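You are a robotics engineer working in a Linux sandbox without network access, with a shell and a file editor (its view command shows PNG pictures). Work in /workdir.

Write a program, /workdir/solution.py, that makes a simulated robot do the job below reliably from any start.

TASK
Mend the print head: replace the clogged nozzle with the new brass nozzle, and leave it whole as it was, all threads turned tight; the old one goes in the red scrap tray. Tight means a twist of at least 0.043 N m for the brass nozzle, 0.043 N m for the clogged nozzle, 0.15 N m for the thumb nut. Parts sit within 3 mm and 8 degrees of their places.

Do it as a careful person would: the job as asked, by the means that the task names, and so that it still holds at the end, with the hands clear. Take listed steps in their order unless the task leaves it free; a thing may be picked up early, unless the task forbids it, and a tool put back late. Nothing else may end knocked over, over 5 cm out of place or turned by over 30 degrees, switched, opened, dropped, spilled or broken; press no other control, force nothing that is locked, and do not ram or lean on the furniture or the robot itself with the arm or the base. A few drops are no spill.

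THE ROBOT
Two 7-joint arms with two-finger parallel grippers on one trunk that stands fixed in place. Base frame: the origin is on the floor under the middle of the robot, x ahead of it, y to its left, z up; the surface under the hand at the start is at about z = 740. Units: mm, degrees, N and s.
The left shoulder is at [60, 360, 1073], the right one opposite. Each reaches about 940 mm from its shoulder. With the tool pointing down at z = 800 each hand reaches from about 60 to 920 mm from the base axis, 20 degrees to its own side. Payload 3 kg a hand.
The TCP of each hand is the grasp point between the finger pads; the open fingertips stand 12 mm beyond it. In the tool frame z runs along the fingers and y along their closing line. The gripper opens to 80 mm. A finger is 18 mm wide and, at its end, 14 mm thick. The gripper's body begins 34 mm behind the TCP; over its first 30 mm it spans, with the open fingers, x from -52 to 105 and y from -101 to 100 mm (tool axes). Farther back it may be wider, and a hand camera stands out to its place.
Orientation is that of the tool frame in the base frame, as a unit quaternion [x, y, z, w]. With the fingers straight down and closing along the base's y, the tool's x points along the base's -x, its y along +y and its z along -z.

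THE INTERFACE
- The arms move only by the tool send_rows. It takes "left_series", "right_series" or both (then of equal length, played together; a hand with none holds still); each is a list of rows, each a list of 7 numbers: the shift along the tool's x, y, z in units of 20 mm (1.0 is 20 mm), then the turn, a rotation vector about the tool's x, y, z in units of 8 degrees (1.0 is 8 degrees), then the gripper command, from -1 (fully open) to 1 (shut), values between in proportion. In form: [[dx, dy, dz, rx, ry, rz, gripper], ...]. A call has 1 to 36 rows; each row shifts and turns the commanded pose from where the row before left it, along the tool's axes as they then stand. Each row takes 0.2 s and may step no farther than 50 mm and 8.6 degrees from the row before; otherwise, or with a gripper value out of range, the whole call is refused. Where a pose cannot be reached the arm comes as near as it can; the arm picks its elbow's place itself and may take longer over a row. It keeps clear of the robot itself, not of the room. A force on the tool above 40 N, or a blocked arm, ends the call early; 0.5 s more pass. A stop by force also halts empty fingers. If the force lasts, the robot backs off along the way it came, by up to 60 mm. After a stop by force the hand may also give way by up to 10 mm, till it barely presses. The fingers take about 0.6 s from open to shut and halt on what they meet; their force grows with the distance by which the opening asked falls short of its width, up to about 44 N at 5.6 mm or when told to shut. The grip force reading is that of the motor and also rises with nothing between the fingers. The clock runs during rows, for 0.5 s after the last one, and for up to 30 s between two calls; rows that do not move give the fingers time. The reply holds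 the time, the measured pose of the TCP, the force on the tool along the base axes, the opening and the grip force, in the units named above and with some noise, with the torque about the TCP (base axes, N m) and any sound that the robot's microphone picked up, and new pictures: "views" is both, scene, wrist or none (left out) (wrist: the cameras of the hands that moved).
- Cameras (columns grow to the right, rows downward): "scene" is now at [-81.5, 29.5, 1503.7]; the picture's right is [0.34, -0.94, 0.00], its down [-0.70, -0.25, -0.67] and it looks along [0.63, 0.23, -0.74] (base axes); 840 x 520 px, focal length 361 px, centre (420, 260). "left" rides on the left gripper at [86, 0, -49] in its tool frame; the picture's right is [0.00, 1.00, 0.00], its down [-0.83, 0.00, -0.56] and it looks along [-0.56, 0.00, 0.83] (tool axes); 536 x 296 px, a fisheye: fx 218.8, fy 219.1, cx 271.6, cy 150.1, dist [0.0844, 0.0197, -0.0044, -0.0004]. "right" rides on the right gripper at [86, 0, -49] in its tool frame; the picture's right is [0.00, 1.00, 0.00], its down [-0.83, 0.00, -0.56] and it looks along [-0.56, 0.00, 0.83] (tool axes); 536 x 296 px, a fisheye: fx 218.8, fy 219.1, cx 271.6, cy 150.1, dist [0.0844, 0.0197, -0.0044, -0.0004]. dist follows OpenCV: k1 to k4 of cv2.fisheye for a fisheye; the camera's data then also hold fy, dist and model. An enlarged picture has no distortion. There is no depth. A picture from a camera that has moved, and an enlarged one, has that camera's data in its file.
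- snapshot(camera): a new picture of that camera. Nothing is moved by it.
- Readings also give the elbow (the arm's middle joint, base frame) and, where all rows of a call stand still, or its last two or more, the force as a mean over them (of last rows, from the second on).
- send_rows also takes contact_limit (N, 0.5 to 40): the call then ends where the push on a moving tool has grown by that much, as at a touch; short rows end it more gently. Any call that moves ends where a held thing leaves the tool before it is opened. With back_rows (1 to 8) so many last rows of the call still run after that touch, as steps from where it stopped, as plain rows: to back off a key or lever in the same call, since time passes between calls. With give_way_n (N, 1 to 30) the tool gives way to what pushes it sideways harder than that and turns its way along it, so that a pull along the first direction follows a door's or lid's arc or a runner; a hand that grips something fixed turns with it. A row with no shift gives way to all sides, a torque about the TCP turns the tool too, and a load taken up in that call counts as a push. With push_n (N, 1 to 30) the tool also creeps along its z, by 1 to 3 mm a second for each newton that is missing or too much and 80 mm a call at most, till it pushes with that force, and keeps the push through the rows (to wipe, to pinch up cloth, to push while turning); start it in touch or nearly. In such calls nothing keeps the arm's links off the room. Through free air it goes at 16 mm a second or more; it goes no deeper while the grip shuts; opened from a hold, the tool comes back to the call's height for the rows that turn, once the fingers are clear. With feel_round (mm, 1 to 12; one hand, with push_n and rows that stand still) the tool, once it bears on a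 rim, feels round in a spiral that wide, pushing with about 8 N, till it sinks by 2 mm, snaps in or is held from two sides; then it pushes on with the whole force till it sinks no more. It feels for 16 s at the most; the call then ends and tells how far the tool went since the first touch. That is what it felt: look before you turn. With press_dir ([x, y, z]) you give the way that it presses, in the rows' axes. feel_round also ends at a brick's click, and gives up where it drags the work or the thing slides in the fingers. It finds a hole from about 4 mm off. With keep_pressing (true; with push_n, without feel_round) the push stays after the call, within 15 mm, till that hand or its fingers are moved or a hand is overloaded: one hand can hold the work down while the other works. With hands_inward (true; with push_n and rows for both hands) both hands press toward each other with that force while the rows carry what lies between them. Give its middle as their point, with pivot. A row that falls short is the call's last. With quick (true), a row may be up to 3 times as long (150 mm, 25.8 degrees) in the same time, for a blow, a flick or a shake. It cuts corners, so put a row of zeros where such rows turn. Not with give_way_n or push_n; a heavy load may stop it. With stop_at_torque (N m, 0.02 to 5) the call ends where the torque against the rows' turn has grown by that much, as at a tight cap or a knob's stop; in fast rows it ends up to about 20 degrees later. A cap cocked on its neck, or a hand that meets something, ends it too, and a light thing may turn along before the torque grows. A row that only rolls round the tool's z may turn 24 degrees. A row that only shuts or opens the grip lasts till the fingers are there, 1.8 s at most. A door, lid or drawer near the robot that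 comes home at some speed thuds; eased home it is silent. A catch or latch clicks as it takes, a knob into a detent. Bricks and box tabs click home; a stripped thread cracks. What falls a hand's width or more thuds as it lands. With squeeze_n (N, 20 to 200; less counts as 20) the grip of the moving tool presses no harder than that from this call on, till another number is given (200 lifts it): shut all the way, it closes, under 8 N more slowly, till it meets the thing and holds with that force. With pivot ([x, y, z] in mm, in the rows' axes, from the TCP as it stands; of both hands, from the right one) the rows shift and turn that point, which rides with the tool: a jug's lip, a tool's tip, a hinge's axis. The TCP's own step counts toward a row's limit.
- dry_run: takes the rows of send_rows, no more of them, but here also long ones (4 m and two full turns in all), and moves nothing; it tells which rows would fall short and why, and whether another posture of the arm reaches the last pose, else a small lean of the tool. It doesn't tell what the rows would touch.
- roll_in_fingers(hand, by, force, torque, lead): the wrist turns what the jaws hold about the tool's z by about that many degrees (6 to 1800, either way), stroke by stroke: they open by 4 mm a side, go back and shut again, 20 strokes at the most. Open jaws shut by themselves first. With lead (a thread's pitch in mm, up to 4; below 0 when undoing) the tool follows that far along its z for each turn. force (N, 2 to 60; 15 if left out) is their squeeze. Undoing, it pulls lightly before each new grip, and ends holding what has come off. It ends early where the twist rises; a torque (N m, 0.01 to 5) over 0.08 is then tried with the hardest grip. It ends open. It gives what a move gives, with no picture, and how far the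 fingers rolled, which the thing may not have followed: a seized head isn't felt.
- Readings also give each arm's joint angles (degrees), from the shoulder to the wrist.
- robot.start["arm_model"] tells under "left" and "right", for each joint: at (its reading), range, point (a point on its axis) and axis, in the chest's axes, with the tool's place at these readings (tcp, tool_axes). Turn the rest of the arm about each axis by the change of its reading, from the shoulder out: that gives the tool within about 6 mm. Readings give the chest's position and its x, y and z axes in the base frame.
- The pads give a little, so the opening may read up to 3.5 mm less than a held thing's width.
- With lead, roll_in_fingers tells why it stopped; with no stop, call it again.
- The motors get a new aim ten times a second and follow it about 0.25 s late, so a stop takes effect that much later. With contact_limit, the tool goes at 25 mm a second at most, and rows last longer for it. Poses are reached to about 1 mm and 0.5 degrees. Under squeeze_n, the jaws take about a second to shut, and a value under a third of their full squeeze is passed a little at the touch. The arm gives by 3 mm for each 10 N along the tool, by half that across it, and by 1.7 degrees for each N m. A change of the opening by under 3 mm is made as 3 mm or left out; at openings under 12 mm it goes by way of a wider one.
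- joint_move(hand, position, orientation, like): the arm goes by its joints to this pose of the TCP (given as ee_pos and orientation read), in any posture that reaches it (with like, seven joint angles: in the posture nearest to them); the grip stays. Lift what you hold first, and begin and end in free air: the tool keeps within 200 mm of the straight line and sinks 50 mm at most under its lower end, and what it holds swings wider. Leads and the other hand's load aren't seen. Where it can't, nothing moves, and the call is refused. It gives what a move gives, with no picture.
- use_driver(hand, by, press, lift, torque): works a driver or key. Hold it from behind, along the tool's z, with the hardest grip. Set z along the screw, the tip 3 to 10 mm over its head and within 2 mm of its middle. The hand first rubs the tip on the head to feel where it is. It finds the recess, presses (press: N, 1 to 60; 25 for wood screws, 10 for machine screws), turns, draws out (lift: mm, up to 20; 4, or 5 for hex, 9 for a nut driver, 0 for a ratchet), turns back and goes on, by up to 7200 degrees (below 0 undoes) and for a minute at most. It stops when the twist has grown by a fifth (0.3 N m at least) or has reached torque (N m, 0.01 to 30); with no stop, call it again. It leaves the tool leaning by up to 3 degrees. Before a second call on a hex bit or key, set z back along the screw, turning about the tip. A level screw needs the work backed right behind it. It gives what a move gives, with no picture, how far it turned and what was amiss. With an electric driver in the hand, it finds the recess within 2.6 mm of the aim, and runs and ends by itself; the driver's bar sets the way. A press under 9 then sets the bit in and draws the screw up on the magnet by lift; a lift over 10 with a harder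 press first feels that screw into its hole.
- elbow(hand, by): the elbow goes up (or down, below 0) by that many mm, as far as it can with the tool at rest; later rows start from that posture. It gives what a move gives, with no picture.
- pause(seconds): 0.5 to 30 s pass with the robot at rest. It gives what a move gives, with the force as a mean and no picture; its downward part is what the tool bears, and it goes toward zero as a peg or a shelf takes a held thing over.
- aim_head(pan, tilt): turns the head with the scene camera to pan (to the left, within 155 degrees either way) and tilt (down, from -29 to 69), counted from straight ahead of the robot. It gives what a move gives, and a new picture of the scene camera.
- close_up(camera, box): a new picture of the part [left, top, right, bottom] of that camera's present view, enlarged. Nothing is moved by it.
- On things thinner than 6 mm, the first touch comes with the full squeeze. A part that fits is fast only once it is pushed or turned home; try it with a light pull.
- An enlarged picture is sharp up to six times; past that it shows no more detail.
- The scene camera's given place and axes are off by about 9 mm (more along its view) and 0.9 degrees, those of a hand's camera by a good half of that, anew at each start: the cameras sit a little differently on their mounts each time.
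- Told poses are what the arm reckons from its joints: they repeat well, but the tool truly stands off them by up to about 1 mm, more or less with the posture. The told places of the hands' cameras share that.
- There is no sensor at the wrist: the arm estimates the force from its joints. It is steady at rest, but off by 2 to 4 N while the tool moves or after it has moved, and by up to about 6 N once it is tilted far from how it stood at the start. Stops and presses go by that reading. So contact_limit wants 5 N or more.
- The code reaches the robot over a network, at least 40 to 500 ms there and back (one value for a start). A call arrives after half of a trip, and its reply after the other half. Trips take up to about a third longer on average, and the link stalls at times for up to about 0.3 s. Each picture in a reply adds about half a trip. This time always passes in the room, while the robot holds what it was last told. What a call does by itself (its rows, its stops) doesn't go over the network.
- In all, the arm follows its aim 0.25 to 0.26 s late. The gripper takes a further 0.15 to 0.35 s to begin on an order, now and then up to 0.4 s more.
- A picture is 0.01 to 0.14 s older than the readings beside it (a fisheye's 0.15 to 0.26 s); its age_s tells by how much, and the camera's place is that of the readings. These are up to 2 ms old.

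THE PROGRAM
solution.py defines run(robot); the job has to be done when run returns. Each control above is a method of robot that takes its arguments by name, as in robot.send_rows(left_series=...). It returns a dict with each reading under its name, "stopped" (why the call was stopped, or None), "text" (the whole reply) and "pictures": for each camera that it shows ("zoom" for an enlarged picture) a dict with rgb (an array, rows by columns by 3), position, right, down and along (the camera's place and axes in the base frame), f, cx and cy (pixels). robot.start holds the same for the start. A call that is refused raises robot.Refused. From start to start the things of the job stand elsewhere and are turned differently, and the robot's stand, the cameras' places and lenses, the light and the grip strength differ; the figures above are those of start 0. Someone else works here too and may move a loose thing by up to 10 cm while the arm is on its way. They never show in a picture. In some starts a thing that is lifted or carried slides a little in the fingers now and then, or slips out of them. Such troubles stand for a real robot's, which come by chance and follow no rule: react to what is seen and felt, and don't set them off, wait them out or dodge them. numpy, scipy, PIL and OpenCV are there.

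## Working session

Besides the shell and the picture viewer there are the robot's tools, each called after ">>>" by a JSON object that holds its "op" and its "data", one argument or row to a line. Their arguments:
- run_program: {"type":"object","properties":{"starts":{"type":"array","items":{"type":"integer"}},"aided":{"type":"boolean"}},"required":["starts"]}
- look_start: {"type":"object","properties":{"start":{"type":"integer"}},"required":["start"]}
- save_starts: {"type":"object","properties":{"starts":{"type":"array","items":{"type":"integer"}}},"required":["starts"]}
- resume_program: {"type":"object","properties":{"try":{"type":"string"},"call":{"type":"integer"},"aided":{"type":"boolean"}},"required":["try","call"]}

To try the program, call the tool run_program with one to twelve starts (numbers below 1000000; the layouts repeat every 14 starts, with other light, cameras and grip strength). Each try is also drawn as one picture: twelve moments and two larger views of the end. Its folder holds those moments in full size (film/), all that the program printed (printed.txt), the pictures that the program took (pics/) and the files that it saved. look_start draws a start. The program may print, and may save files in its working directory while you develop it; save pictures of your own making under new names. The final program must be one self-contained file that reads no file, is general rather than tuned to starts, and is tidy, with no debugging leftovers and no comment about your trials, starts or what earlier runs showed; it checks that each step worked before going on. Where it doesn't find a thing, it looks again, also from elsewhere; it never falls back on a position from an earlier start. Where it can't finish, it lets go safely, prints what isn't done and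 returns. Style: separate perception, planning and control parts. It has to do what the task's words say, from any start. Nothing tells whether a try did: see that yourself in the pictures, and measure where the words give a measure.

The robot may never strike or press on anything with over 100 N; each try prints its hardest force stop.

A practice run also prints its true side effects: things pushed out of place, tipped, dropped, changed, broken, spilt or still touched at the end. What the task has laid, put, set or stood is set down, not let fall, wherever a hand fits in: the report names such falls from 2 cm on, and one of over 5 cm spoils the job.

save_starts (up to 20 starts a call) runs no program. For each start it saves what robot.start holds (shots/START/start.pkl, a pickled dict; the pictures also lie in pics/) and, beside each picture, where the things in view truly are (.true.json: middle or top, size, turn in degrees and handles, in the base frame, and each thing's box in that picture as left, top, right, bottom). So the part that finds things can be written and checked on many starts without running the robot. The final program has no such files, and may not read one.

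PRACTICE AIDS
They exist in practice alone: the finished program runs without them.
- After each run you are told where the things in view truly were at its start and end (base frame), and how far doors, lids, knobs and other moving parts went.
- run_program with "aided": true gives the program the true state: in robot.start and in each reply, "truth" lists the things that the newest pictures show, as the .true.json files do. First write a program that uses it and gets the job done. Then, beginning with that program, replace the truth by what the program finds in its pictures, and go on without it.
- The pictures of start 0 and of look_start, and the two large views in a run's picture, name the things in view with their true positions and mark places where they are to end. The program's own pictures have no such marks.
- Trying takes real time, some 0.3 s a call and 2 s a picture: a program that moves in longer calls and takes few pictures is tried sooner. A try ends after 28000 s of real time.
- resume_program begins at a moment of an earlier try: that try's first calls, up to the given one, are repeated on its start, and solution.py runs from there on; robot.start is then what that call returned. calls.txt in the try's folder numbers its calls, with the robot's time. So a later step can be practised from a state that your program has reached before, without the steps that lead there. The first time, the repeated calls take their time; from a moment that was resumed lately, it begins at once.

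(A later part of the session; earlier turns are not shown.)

```bash
cd /workdir; ls; ls dev runs; cat dev/base.py; cat dev/kin0.py; cat dev/mont.py
```

```text
dev
pics
runs
shots
solution.py
start0
dev:
base.py
e1.py
e10.py
e2.py
e3.py
e4.py
e5.py
e6.py
e7.py
e8.py
e9.py
kin0.py
mont.py
st6.py
t1.py
t2.py
t3.py

runs:
002_start6
003_start6
004_start6
005_start6
006_start6
007_start6
008_start9
009_start6
010_start6
011_start6
012_start6
013_start0
013_start1
013_start10
013_start11
013_start12
013_start2
013_start3
013_start4
013_start5
013_start7
013_start8
013_start9
import numpy as np, pickle, time
from scipy.spatial.transform import Rotation as Rot
from PIL import Image
import cv2
np.set_printoptions(precision=2,suppress=True,linewidth=160)
def down(yaw):
    return Rot.from_euler('z',yaw,degrees=True)*Rot.from_quat([0,1,0,0])
class Arm:
    def __init__(s,robot,side):
        s.r=robot; s.side=side; s.last=robot.pause(seconds=0.5); w=s.last[side+'_gripper_width']
        s.g=1.0 if s.last[side+'_grip_force']>3 else float(np.clip(1-w/40,-1,1)); s.sync()
    def sync(s): s.cp=s.p; s.cR=s.R
    @property
    def p(s): return np.array(s.last[s.side+'_ee_pos'])
    @property
    def R(s): return Rot.from_quat(s.last[s.side+'_orientation'])
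    @property
    def yaw(s):
        x=s.R.apply([-1,0,0]); return np.degrees(np.arctan2(x[1],x[0]))
    def rows(s,p,R,step=40,turn=8):
        p0=s.cp; R0=s.cR
        rv=(R0.inv()*R).as_rotvec()
        n=max(1,int(np.ceil(np.linalg.norm(p-p0)/step)),int(np.ceil(np.degrees(np.linalg.norm(rv))/turn)))
        out=[]
        for i in range(n):
            Ri=R0*Rot.from_rotvec(rv*i/n)
            out.append([*(Ri.inv().apply((p-p0)/n)/20),*(np.degrees(rv)/n/8),s.g])
        return [[float(v) for v in r] for r in out]
    def send(s,rows,**k):
        s.last=s.r.send_rows(**{s.side+'_series':rows},**k); return s.last
    def go(s,p,R=None,step=40,turn=8,**k):
        p=np.array(p,float); R=s.cR if R is None else R
        rows=s.rows(p,R,step,turn)
        for i in range(0,len(rows),36):
            r=s.send(rows[i:i+36],**k)
            if r['stopped']: break
        s.cp,s.cR=p,R
        print('go',p,'->',s.p,'err',s.p-p,np.degrees((R.inv()*s.R).as_rotvec()),'F',r[s.side+'_contact_force'],'w',r[s.side+'_gripper_width'],'j7',r[s.side+'_joint angles'][6],'t',r['time'],(r['stopped'] or '')[:70])
        if 'heard' in r: print('   HEARD',r['heard'])
        if r['stopped'] or 'push_n' in k: s.sync()
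        return r
    def spin(s,yaw,frm=None):
        d=yaw-(s.yaw if frm is None else frm); n=int(np.ceil(abs(d)/23))
        if n: s.send([[0,0,0,0,0,float(-d/n/8),s.g]]*n); s.cR=s.cR*Rot.from_euler('z',-d,degrees=True)
    def home7(s,j=0):
        d=j-s.last[s.side+'_joint angles'][6]; s.spin(-d,0)
    def roll(s,**k):
        r=s.r.roll_in_fingers(hand=s.side,**k); s.last=r; print('roll',k); show(r,s.side); s.sync()
        s.g=1.0 if r[s.side+'_grip_force']>3 else float(np.clip(1-r[s.side+'_gripper_width']/40,-1,1))
        return r
    def grip(s,w,**k):
        s.g=1-w/40; r=s.send([[0,0,0,0,0,0,s.g]],**k)
        print('grip',w,r[s.side+'_gripper_width'],r[s.side+'_grip_force'],s.p,r[s.side+'_contact_force'],r['time']); return r
    def cam(s):
        return s.r.snapshot(camera=s.side)['pictures'][s.side]
    def shot(s,name,p=None,k=4):
        if not hasattr(s,'c0'): s.c0=s.cam()
        c=dict(s.c0); M=s.R.as_matrix()
        c.update(position=s.p+M@[86,0,-49],right=M@[0,1,0],down=M@[-.8263,0,-.5633],along=M@[-.5633,0,.8263])
        return zoom(s.r,s.side,c,s.p+M@[0,0,10] if p is None else p,k,name)
    def tr(s,*names):
        t=s.r.snapshot(camera=s.side)['truth']
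        for x in t:
            if 'centre' in x and (not names or any(n in x['name'] for n in names)): print('   T',x['name'],x['centre'],'yaw',x['yaw'],'tilt',x['tilt'],x['foot_top_z'])
def proj(c,p):
    d=np.array(p,float)-c['position']; x,y,z=d@c['right'],d@c['down'],d@c['along']
    if c.get('model')=='fisheye':
        r=np.hypot(x,y); th=np.arctan2(r,z); k=c['dist']; t=th*(1+k[0]*th**2+k[1]*th**4+k[2]*th**6+k[3]*th**8)
        return np.array([c['cx']+c['f']*t*x/r,c['cy']+c['fy']*t*y/r])
    return np.array([c['cx']+c['f']*x/z,c['cy']+c['f']*y/z])
def zoom(robot,camname,c,p,k=6,name=None):
    u,v=proj(c,p); H,W=c['rgb'].shape[:2]; w,h=W/k/2,H/k/2
    u=min(max(u,w),W-w); v=min(max(v,h),H-h)
    r=robot.close_up(camera=camname,box=[float(u-w),float(v-h),float(u+w),float(v+h)])
    z=r['pictures']['zoom']
    if name:
        Image.fromarray(z['rgb']).save(name+'.png'); pickle.dump(z,open(name+'.pkl','wb'))
    return z
def truth(r,name):
    for t in r.get('truth',[]):
        if t['name']==name and 'centre' in t: return t
def lookpose(campos,target,up=(0,0,1)):
    """tool pose that puts the hand camera at campos looking at target, picture's down = world up (hand above)"""
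    al=np.array(target,float)-campos; al/=np.linalg.norm(al)
    dn=np.array(up,float); dn-=al*(dn@al); dn/=np.linalg.norm(dn)
    rt=np.cross(dn,al)
    Rc=Rot.from_matrix(np.c_[rt,dn,al]); Rm=Rot.from_matrix(np.c_[[0,1,0],[-.8263,0,-.5633],[-.5633,0,.8263]])
    R=Rc*Rm.inv()
    return np.array(campos)-R.apply([86,0,-49]),R
def show(r,side,keys=('text',)):
    t=r['text'].split('\n')
    other='left' if side=='right' else 'right'
    print('   | '+' | '.join(l.replace(side+'_','') for l in t if not l.startswith((other,'chest','head',side+'_elbow',side+'_joint',side+'_mean',side+' joints'))))
class Kin:
    def __init__(s,start,side):
        m=start['arm_model'][side]; C=np.array(start['chest axes']).T; o=np.array(start['chest position'])
        s.at=np.array(m['at']); s.lo,s.hi=np.array(m['range']).T
        s.pt=np.array(m['point'])@C.T+o; s.ax=np.array(m['axis'])@C.T; s.ax/=np.linalg.norm(s.ax,axis=1)[:,None]
        s.tcp=C@m['tcp']+o; s.R0=Rot.from_matrix(C@np.array(m['tool_axes']).T).as_matrix()
    def fk(s,q):
        Rs=Rot.from_rotvec(s.ax*np.radians(q-s.at)[:,None]).as_matrix()
        R=np.eye(3); t=np.zeros(3); P=np.empty((7,3)); A=np.empty((7,3))
        for i in range(7):
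            P[i]=R@s.pt[i]+t; A[i]=R@s.ax[i]
            R=R@Rs[i]; t=P[i]-R@s.pt[i]
        return R@s.tcp+t,R@s.R0,P,A
    def ik(s,p,R,q,rest=None,iters=60,margin=4):
        q=np.array(q,float)
        for it in range(iters):
            p0,R0,P,A=s.fk(q)
            e=np.r_[p-p0,200*Rot.from_matrix(R@R0.T).as_rotvec()]
            J=np.vstack([np.cross(A,p0-P).T,200*A.T])
            Ji=J.T@np.linalg.inv(J@J.T+100*np.eye(6))
            dq=np.degrees(Ji@e)
            if rest is not None and it<iters-15:
                dq+=(np.eye(7)-np.linalg.pinv(J)@J)@((rest-q)*[0.1,0,0.3,0,0.1,0,0.02])
            elif np.linalg.norm(e)<0.3: break
            dq*=min(1,15/np.abs(dq).max())
            q=np.clip(q+dq,s.lo+margin,s.hi-margin)
        return q,np.linalg.norm(e)
def leaned(tipdir,lean):
    """tool x toward azimuth tipdir, hand leaning toward it by lean"""
    return down(tipdir+180)*Rot.from_euler('y',lean,degrees=True)
def solve(k,p,R,near=None,j7=None):
    best=None
    for j5 in (0,-90,90):
        for s7 in ((-150,-45,60) if j7 is None else (j7,)):
            q,e=k.ik(np.array(p,float),R.as_matrix(),[20,35,0,95,j5,55,s7],rest=np.array([0,0,0,0,0,0,-45]))
            if e<1:
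                mid=(k.lo+k.hi)/2; c=(((q-mid)/(k.hi-k.lo)*2)**6).sum()+(q[2]/60)**2
                if best is None or c<best[0]: best=(c,q)
    return None if best is None else best[1]
def jm(a,p,R,j7=None):
    k=Kin(a.r.start,a.side)
    q=solve(k,p,R,j7=j7); t0=a.last['time']
    try:
        r=a.r.joint_move(hand=a.side,position=[float(v) for v in p],orientation=[float(v) for v in R.as_quat()],like=[float(v) for v in q]); a.last=r
    except a.r.Refused as e:
        print('REFUSED',e,p,q)
        q0=np.array(a.last[a.side+'_joint angles']); rows=[]; cp,cR=a.cp,a.cR
        for t in np.linspace(0,1,13)[1:]:
            pp,RR,_,_=k.fk(q0+(q-q0)*t)
            if t==1: pp,RR=np.array(p,float),R.as_matrix()
            rows+=a.rows(pp,Rot.from_matrix(RR)); a.cp,a.cR=pp,Rot.from_matrix(RR)
        d=a.r.dry_run(**{a.side+'_series':rows[:36]}); print(len(rows),{x:y for x,y in d.items() if x!='truth'})
        for i in range(0,len(rows),36): r=a.send(rows[i:i+36])
    a.cp=np.array(p,float); a.cR=R
    print('jm',a.cp,'->',a.p,np.degrees((R.inv()*a.R).as_rotvec()),'q',q.round(0),r[a.side+'_joint angles'],'dt',round(r['time']-t0,1),r['stopped'],'w',r[a.side+'_gripper_width'])
    return r
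import sys, cv2, numpy as np
def mont(files,out,cols=3,h=536):
    ims=[]
    for f in files:
        im=cv2.imread(f) if isinstance(f,str) else f
        s=h/im.shape[0]; im=cv2.resize(im,None,fx=s,fy=s,interpolation=cv2.INTER_AREA if s<1 else cv2.INTER_CUBIC)
        if isinstance(f,str): cv2.putText(im,f[-28:],(3,14),0,0.45,(255,255,0),1)
        ims.append(im)
    rows=[np.hstack(ims[i:i+cols]) for i in range(0,len(ims),cols)]
    W=max(r.shape[1] for r in rows)
    cv2.imwrite(out,np.vstack([np.pad(r,((0,0),(0,W-r.shape[1]),(0,0))) for r in rows]))
if __name__=='__main__':
    mont(sys.argv[3:],'/workdir/pics/m.png',int(sys.argv[1]),int(sys.argv[2]))
```

```bash
cd /workdir; ls runs/013_start0 runs/013_start0/pics | head -80; tail -80 solution.py
```

```text
runs/013_start0:
b0.png
b0w.png
b1.png
b1w.png
calls.txt
data.pkl
duct0.png
duct1.png
duct2.png
duct3.png
film
film.png
fing20.png
fing80.png
over.png
over3.png
over_raw.png
pics
printed.txt
r0w.png
scene0.png
scene1.png
scene2.png
scene4.png
solution.py

runs/013_start0/pics:
000_left.json
000_left.png
000_right.json
000_right.png
000_scene.json
000_scene.png
006_scene.json
006_scene.png
007_scene.json
007_scene.png
008_zoom.json
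008_zoom.png
009_zoom.json
009_zoom.png
011_left.json
011_left.png
012_left.json
012_left.png
013_zoom.json
013_zoom.png
015_zoom.json
015_zoom.png
016_zoom.json
016_zoom.png
018_zoom.json
018_zoom.png
022_zoom.json
022_zoom.png
024_zoom.json
024_zoom.png
027_zoom.json
027_zoom.png
030_zoom.json
030_zoom.png
033_zoom.json
033_zoom.png
034_zoom.json
034_zoom.png
036_zoom.json
036_zoom.png
037_zoom.json
037_zoom.png
040_zoom.json
040_zoom.png
            p0,R0,P,A=s.fk(q)
            e=np.r_[p-p0,200*Rot.from_matrix(R@R0.T).as_rotvec()]
            J=np.vstack([np.cross(A,p0-P).T,200*A.T])
            Ji=J.T@np.linalg.inv(J@J.T+100*np.eye(6))
            dq=np.degrees(Ji@e)
            if rest is not None and it<iters-15:
                dq+=(np.eye(7)-np.linalg.pinv(J)@J)@((rest-q)*[0.1,0,0.3,0,0.1,0,0.02])
            elif np.linalg.norm(e)<0.3: break
            dq*=min(1,15/np.abs(dq).max())
            q=np.clip(q+dq,s.lo+margin,s.hi-margin)
        return q,np.linalg.norm(e)
def leaned(tipdir,lean):
    """tool x toward azimuth tipdir, hand leaning toward it by lean"""
    return down(tipdir+180)*Rot.from_euler('y',lean,degrees=True)
def solve(k,p,R,near=None,j7=None):
    best=None
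    for j5 in (0,-90,90):
        for s7 in ((-150,-45,60) if j7 is None else (j7,)):
            q,e=k.ik(np.array(p,float),R.as_matrix(),[20,35,0,95,j5,55,s7],rest=np.array([0,0,0,0,0,0,-45]))
            if e<1:
                mid=(k.lo+k.hi)/2; c=(((q-mid)/(k.hi-k.lo)*2)**6).sum()+(q[2]/60)**2
                if best is None or c<best[0]: best=(c,q)
    return None if best is None else best[1]
def jm(a,p,R,j7=None):
    k=Kin(a.r.start,a.side)
    q=solve(k,p,R,j7=j7); t0=a.last['time']
    try:
        r=a.r.joint_move(hand=a.side,position=[float(v) for v in p],orientation=[float(v) for v in R.as_quat()],like=[float(v) for v in q]); a.last=r
    except a.r.Refused as e:
        print('REFUSED',e,p,q)
        q0=np.array(a.last[a.side+'_joint angles']); rows=[]; cp,cR=a.cp,a.cR
        for t in np.linspace(0,1,13)[1:]:
            pp,RR,_,_=k.fk(q0+(q-q0)*t)
            if t==1: pp,RR=np.array(p,float),R.as_matrix()
            rows+=a.rows(pp,Rot.from_matrix(RR)); a.cp,a.cR=pp,Rot.from_matrix(RR)
        d=a.r.dry_run(**{a.side+'_series':rows[:36]}); print(len(rows),{x:y for x,y in d.items() if x!='truth'})
        for i in range(0,len(rows),36): r=a.send(rows[i:i+36])
    a.cp=np.array(p,float); a.cR=R
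    print('jm',a.cp,'->',a.p,np.degrees((R.inv()*a.R).as_rotvec()),'q',q.round(0),r[a.side+'_joint angles'],'dt',round(r['time']-t0,1),r['stopped'],'w',r[a.side+'_gripper_width'])
    return r
def T(robot,name):
    return truth(robot.start,name)
def run(robot):
    arms={s:Arm(robot,s) for s in ('left','right')}
    D=np.array(T(robot,'fan duct')['centre']); yw=np.radians(T(robot,'fan duct')['yaw']); u=-np.array([np.cos(yw),np.sin(yw),0]); H=D-3*u; H[2]=855
    face=np.degrees(yw)+90
    for s,a in arms.items():
        a.go([330,330 if s=='left' else -330,1100],down(0))
    out={}
    def keep(n,z): out[n]=z; Image.fromarray(z['rgb']).save(n+'.png')
    sc=robot.snapshot(camera='scene')['pictures']['scene']; keep('scene0',sc)
    d=H-sc['position']-[0,0,100]
    r=robot.aim_head(pan=float(np.degrees(np.arctan2(d[1],d[0]))),tilt=float(np.degrees(np.arctan2(-d[2],np.hypot(d[0],d[1]))))); sc=r['pictures']['scene']; keep('scene1',sc)
    tr={t['name']:t for t in r['truth']+robot.start['truth'] if 'centre' in t}
    keep('scene2',zoom(robot,'scene',sc,H-[0,0,80],2))
    keep('scene4',zoom(robot,'scene',sc,H-[0,0,100],3.5))
    side='left' if H[1]>-20 else 'right'; a=arms[side]
    def mv(p,yaw):
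        R=down(yaw); k=Kin(robot.start,side)
        if solve(k,p,R) is None: print('unreachable',p,yaw); return False
        jm(a,p,R); return True
    f=np.array([np.cos(np.radians(face)),np.sin(np.radians(face)),0])
    mv(H-f*60+[0,0,170],face); keep('over_raw',a.cam()); keep('over',a.shot(None,H-[0,0,60],1.5)); keep('over3',a.shot(None,H,3))
    keep('fing80',a.shot(None,a.p,2)); a.grip(20); keep('fing20',a.shot(None,a.p,3.5)); a.grip(80)
    for i,dy in enumerate((-90,0,90,180)):
        if mv(H+[0,0,55],face+dy): keep(f'duct{i}',a.shot(None,H,2.6)); out[f'duct{i}']['tool']=(a.p,a.R.as_quat())
    for name in ('brass nozzle','red scrap tray'):
        if name not in tr: print('no',name); continue
        N=np.array(tr[name]['centre'])
        side='left' if np.hypot(N[0]-60,N[1]-360)<np.hypot(N[0]-60,N[1]+360)+(60 if side=='left' else -60) else 'right'
        if arms[side] is not a:
            jm(a,[330,330 if a.side=='left' else -330,1100],down(0)); a=arms[side]
        S=np.array([60,360 if side=='left' else -360,0]); v=N-S; v[2]=0; dist=np.linalg.norm(v); v/=dist
        P=N-v*max(0,dist-770); P[2]=900
        for i,dy in enumerate((0,100) if name[0]=='b' else (0,)):
            if mv(P,face+dy*(1 if side=='right' else -1)):
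                keep(f'{name[0]}{i}w',a.shot(None,N,2))
                if name[0]=='b': keep(f'{name[0]}{i}',a.shot(None,N,5))
    out['truth']=tr; out['H']=H; out['face']=face
    pickle.dump(out,open('data.pkl','wb'))
```

```bash
cd /workdir/runs; python3 ../dev/mont.py 2 400 013_start{0,1,2,3,4,5}/scene1.png; cp ../pics/m.png ../pics/m1.png; python3 ../dev/mont.py 2 400 013_start{7,8,9,10,11,12}/scene1.png; cp ../pics/m.png ../pics/m2.png
```

```text
(no output)
```

View /workdir/pics/m1.png

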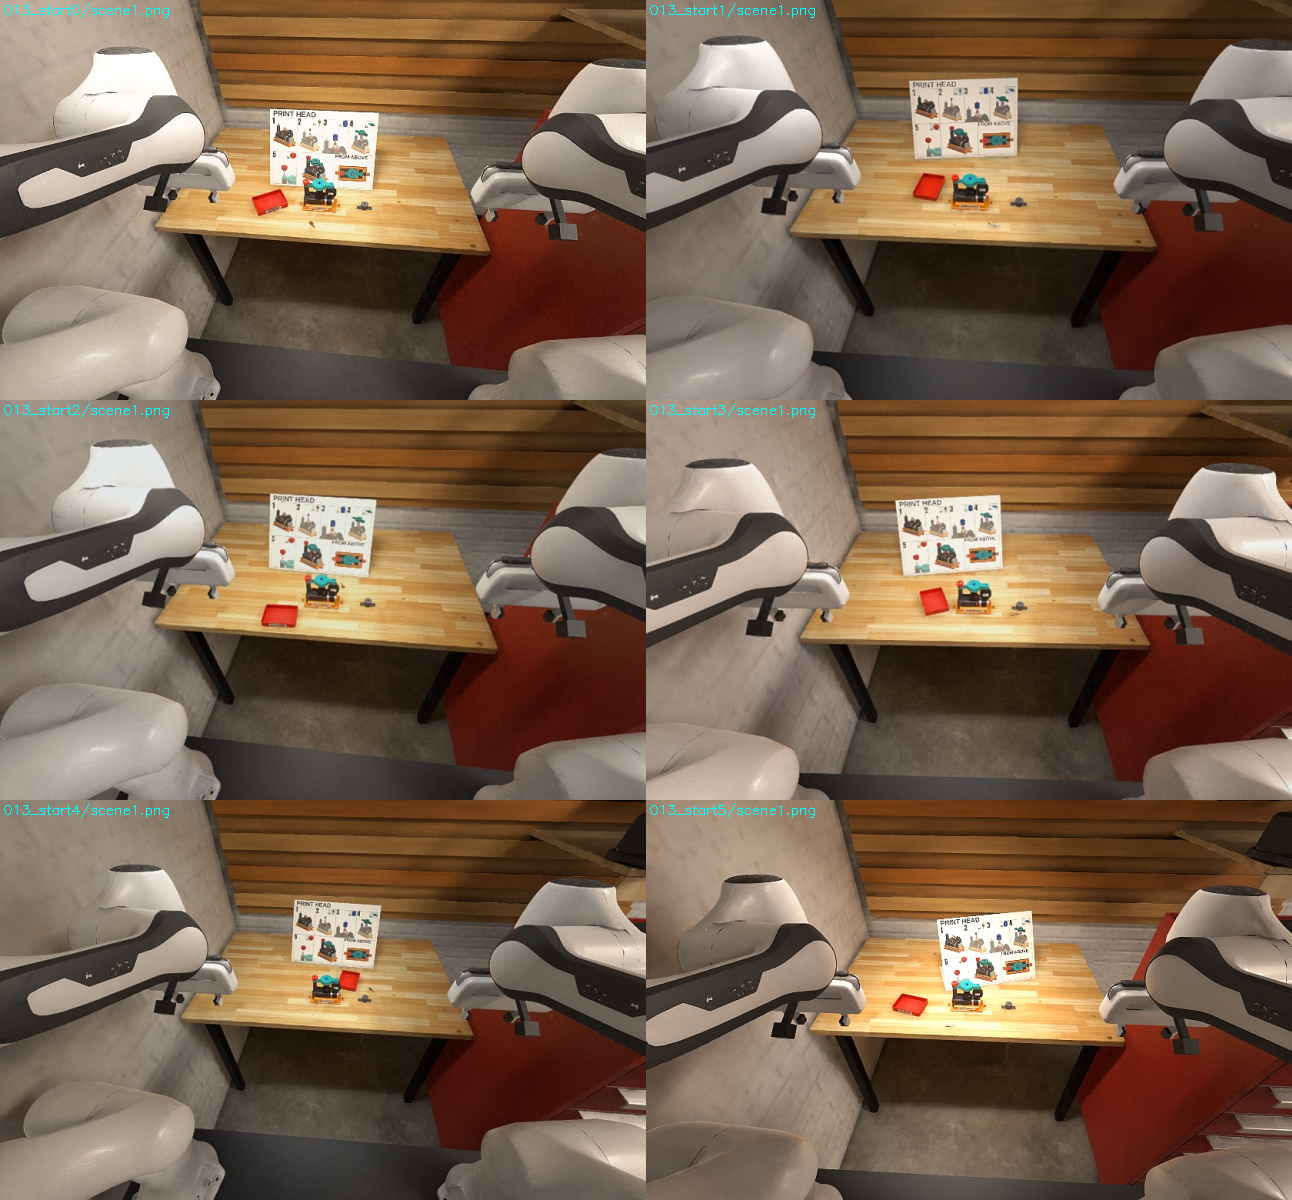

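View /workdir/pics/m2.png

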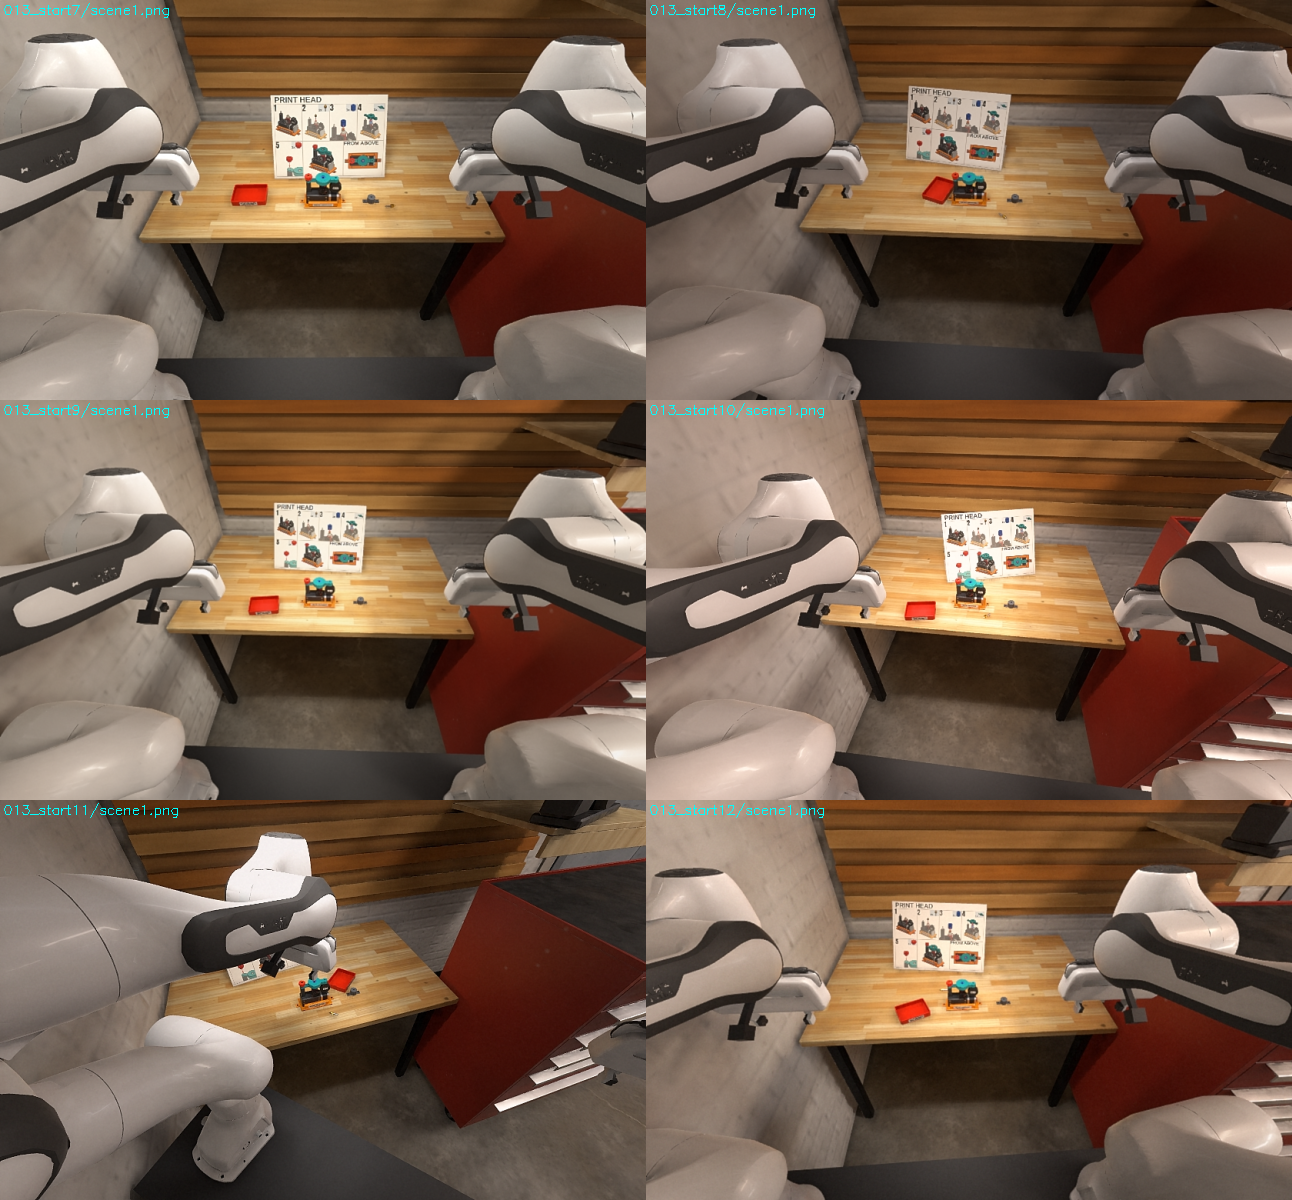

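```bash
cd /workdir/runs; python3 ../dev/mont.py 3 330 013_start{0,1,2,3,4,5,7,8,9,10,11,12}/scene4.png; cp ../pics/m.png ../pics/m1.png; python3 ../dev/mont.py 4 380 013_start{0,1,2,3,4,5,7,8,9,10,11,12}/over.png; cp ../pics/m.png ../pics/m2.png
```

```text
(no output)
```

View /workdir/pics/m1.png

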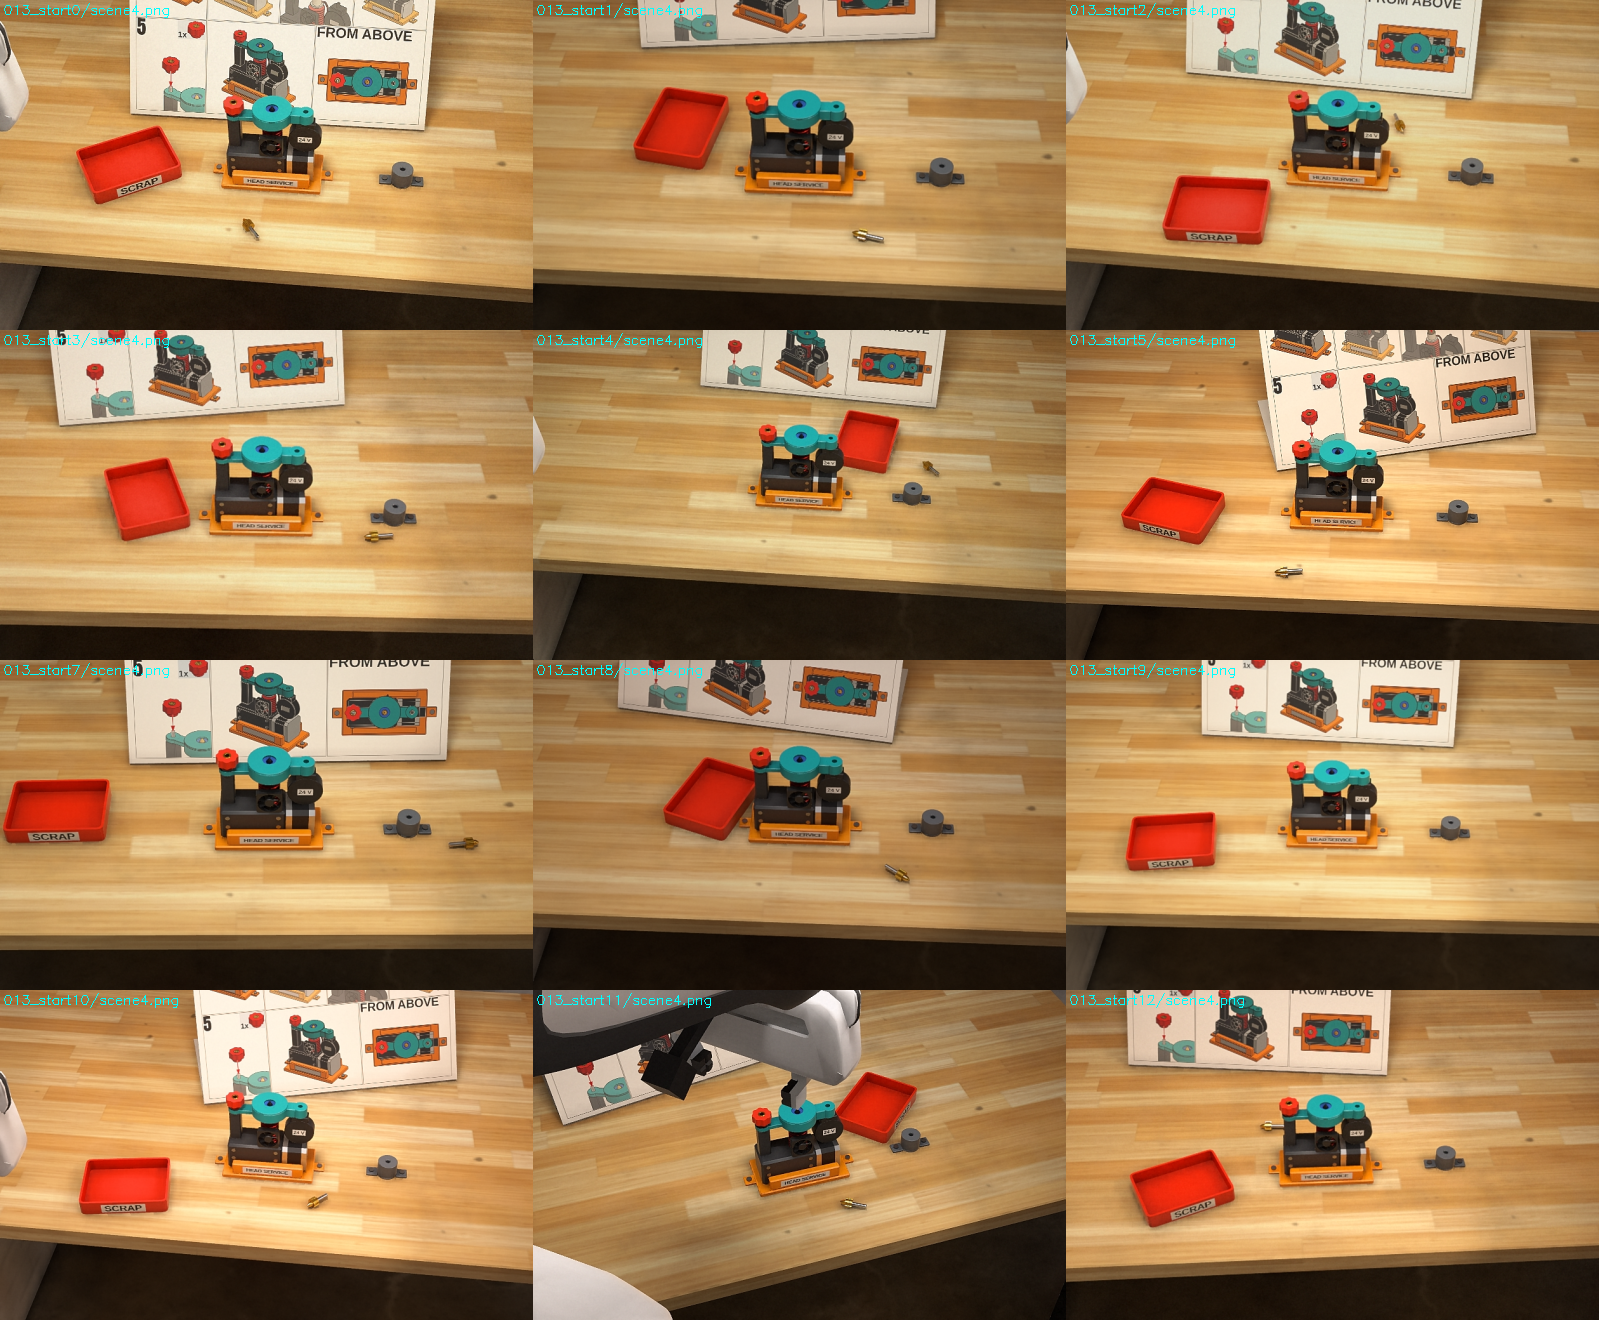

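View /workdir/pics/m2.png

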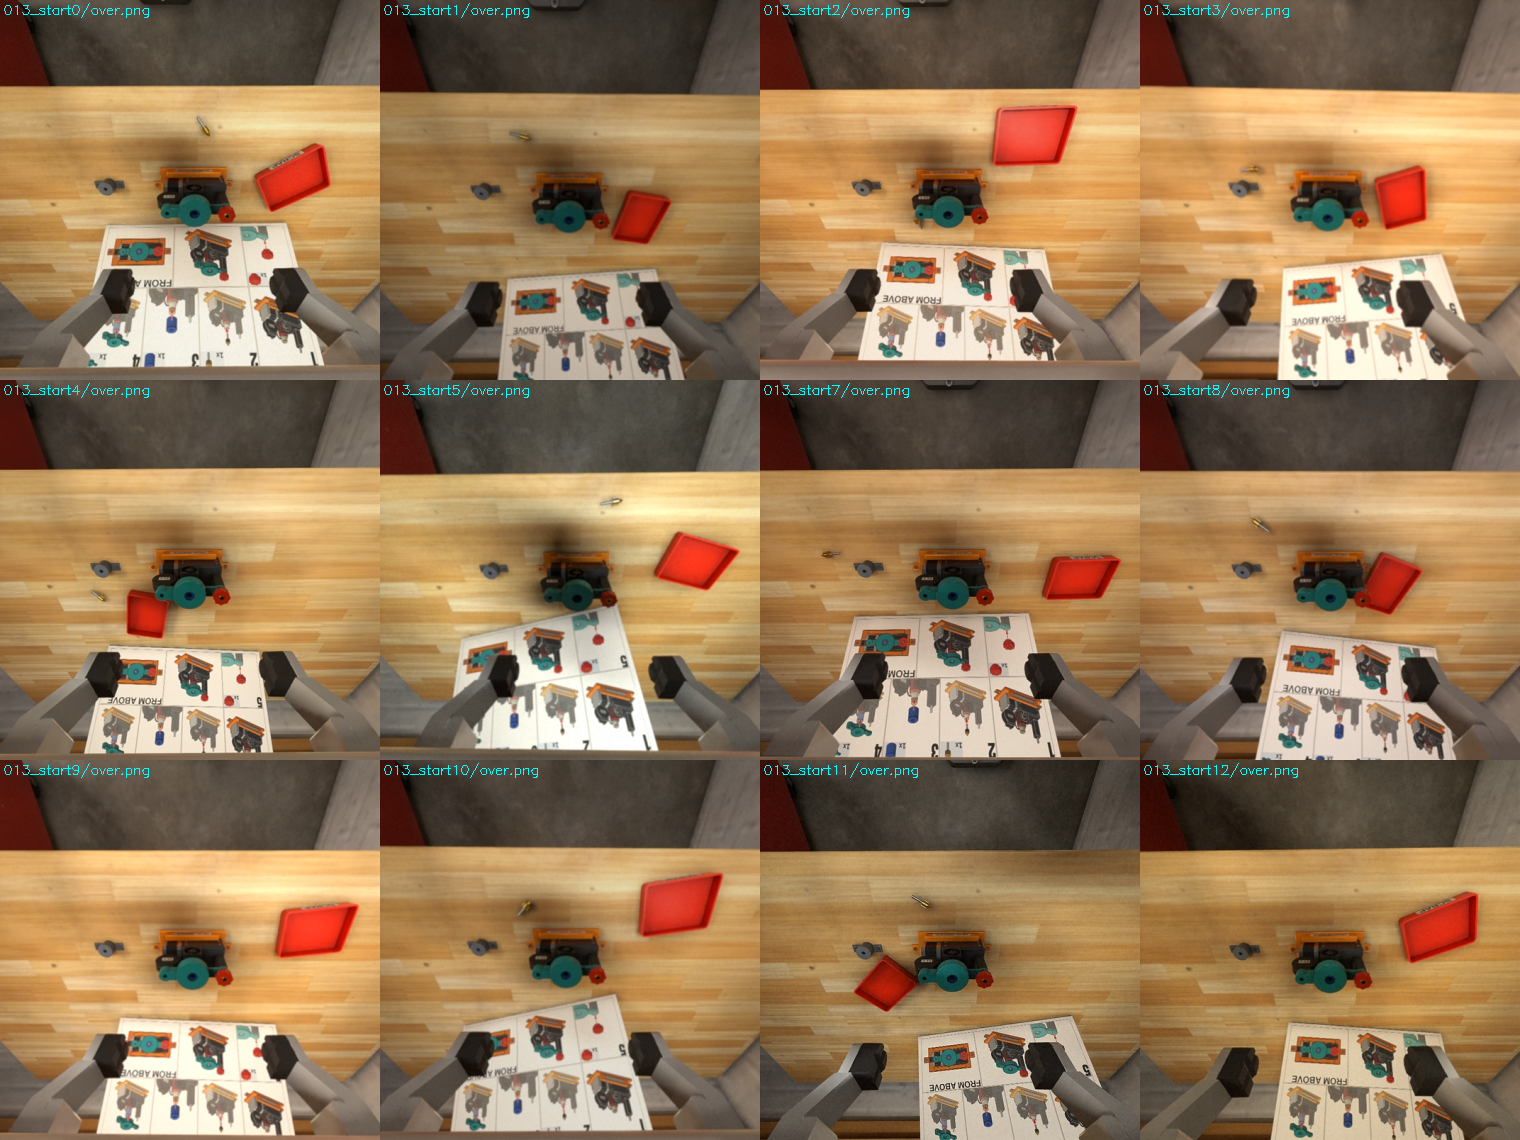

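```bash
cd /workdir/runs; python3 ../dev/mont.py 4 400 013_start{0,2,5}/duct?.png; cp ../pics/m.png ../pics/m1.png; python3 ../dev/mont.py 6 268 013_start{0,1,2,3,4,5,7,8,9,10,11,12}/b?.png; cp ../pics/m.png ../pics/m2.png; python3 ../dev/mont.py 4 400 013_start{0,2,5,11}/fing??.png; cp ../pics/m.png ../pics/m3.png
```

```text
(no output)
```

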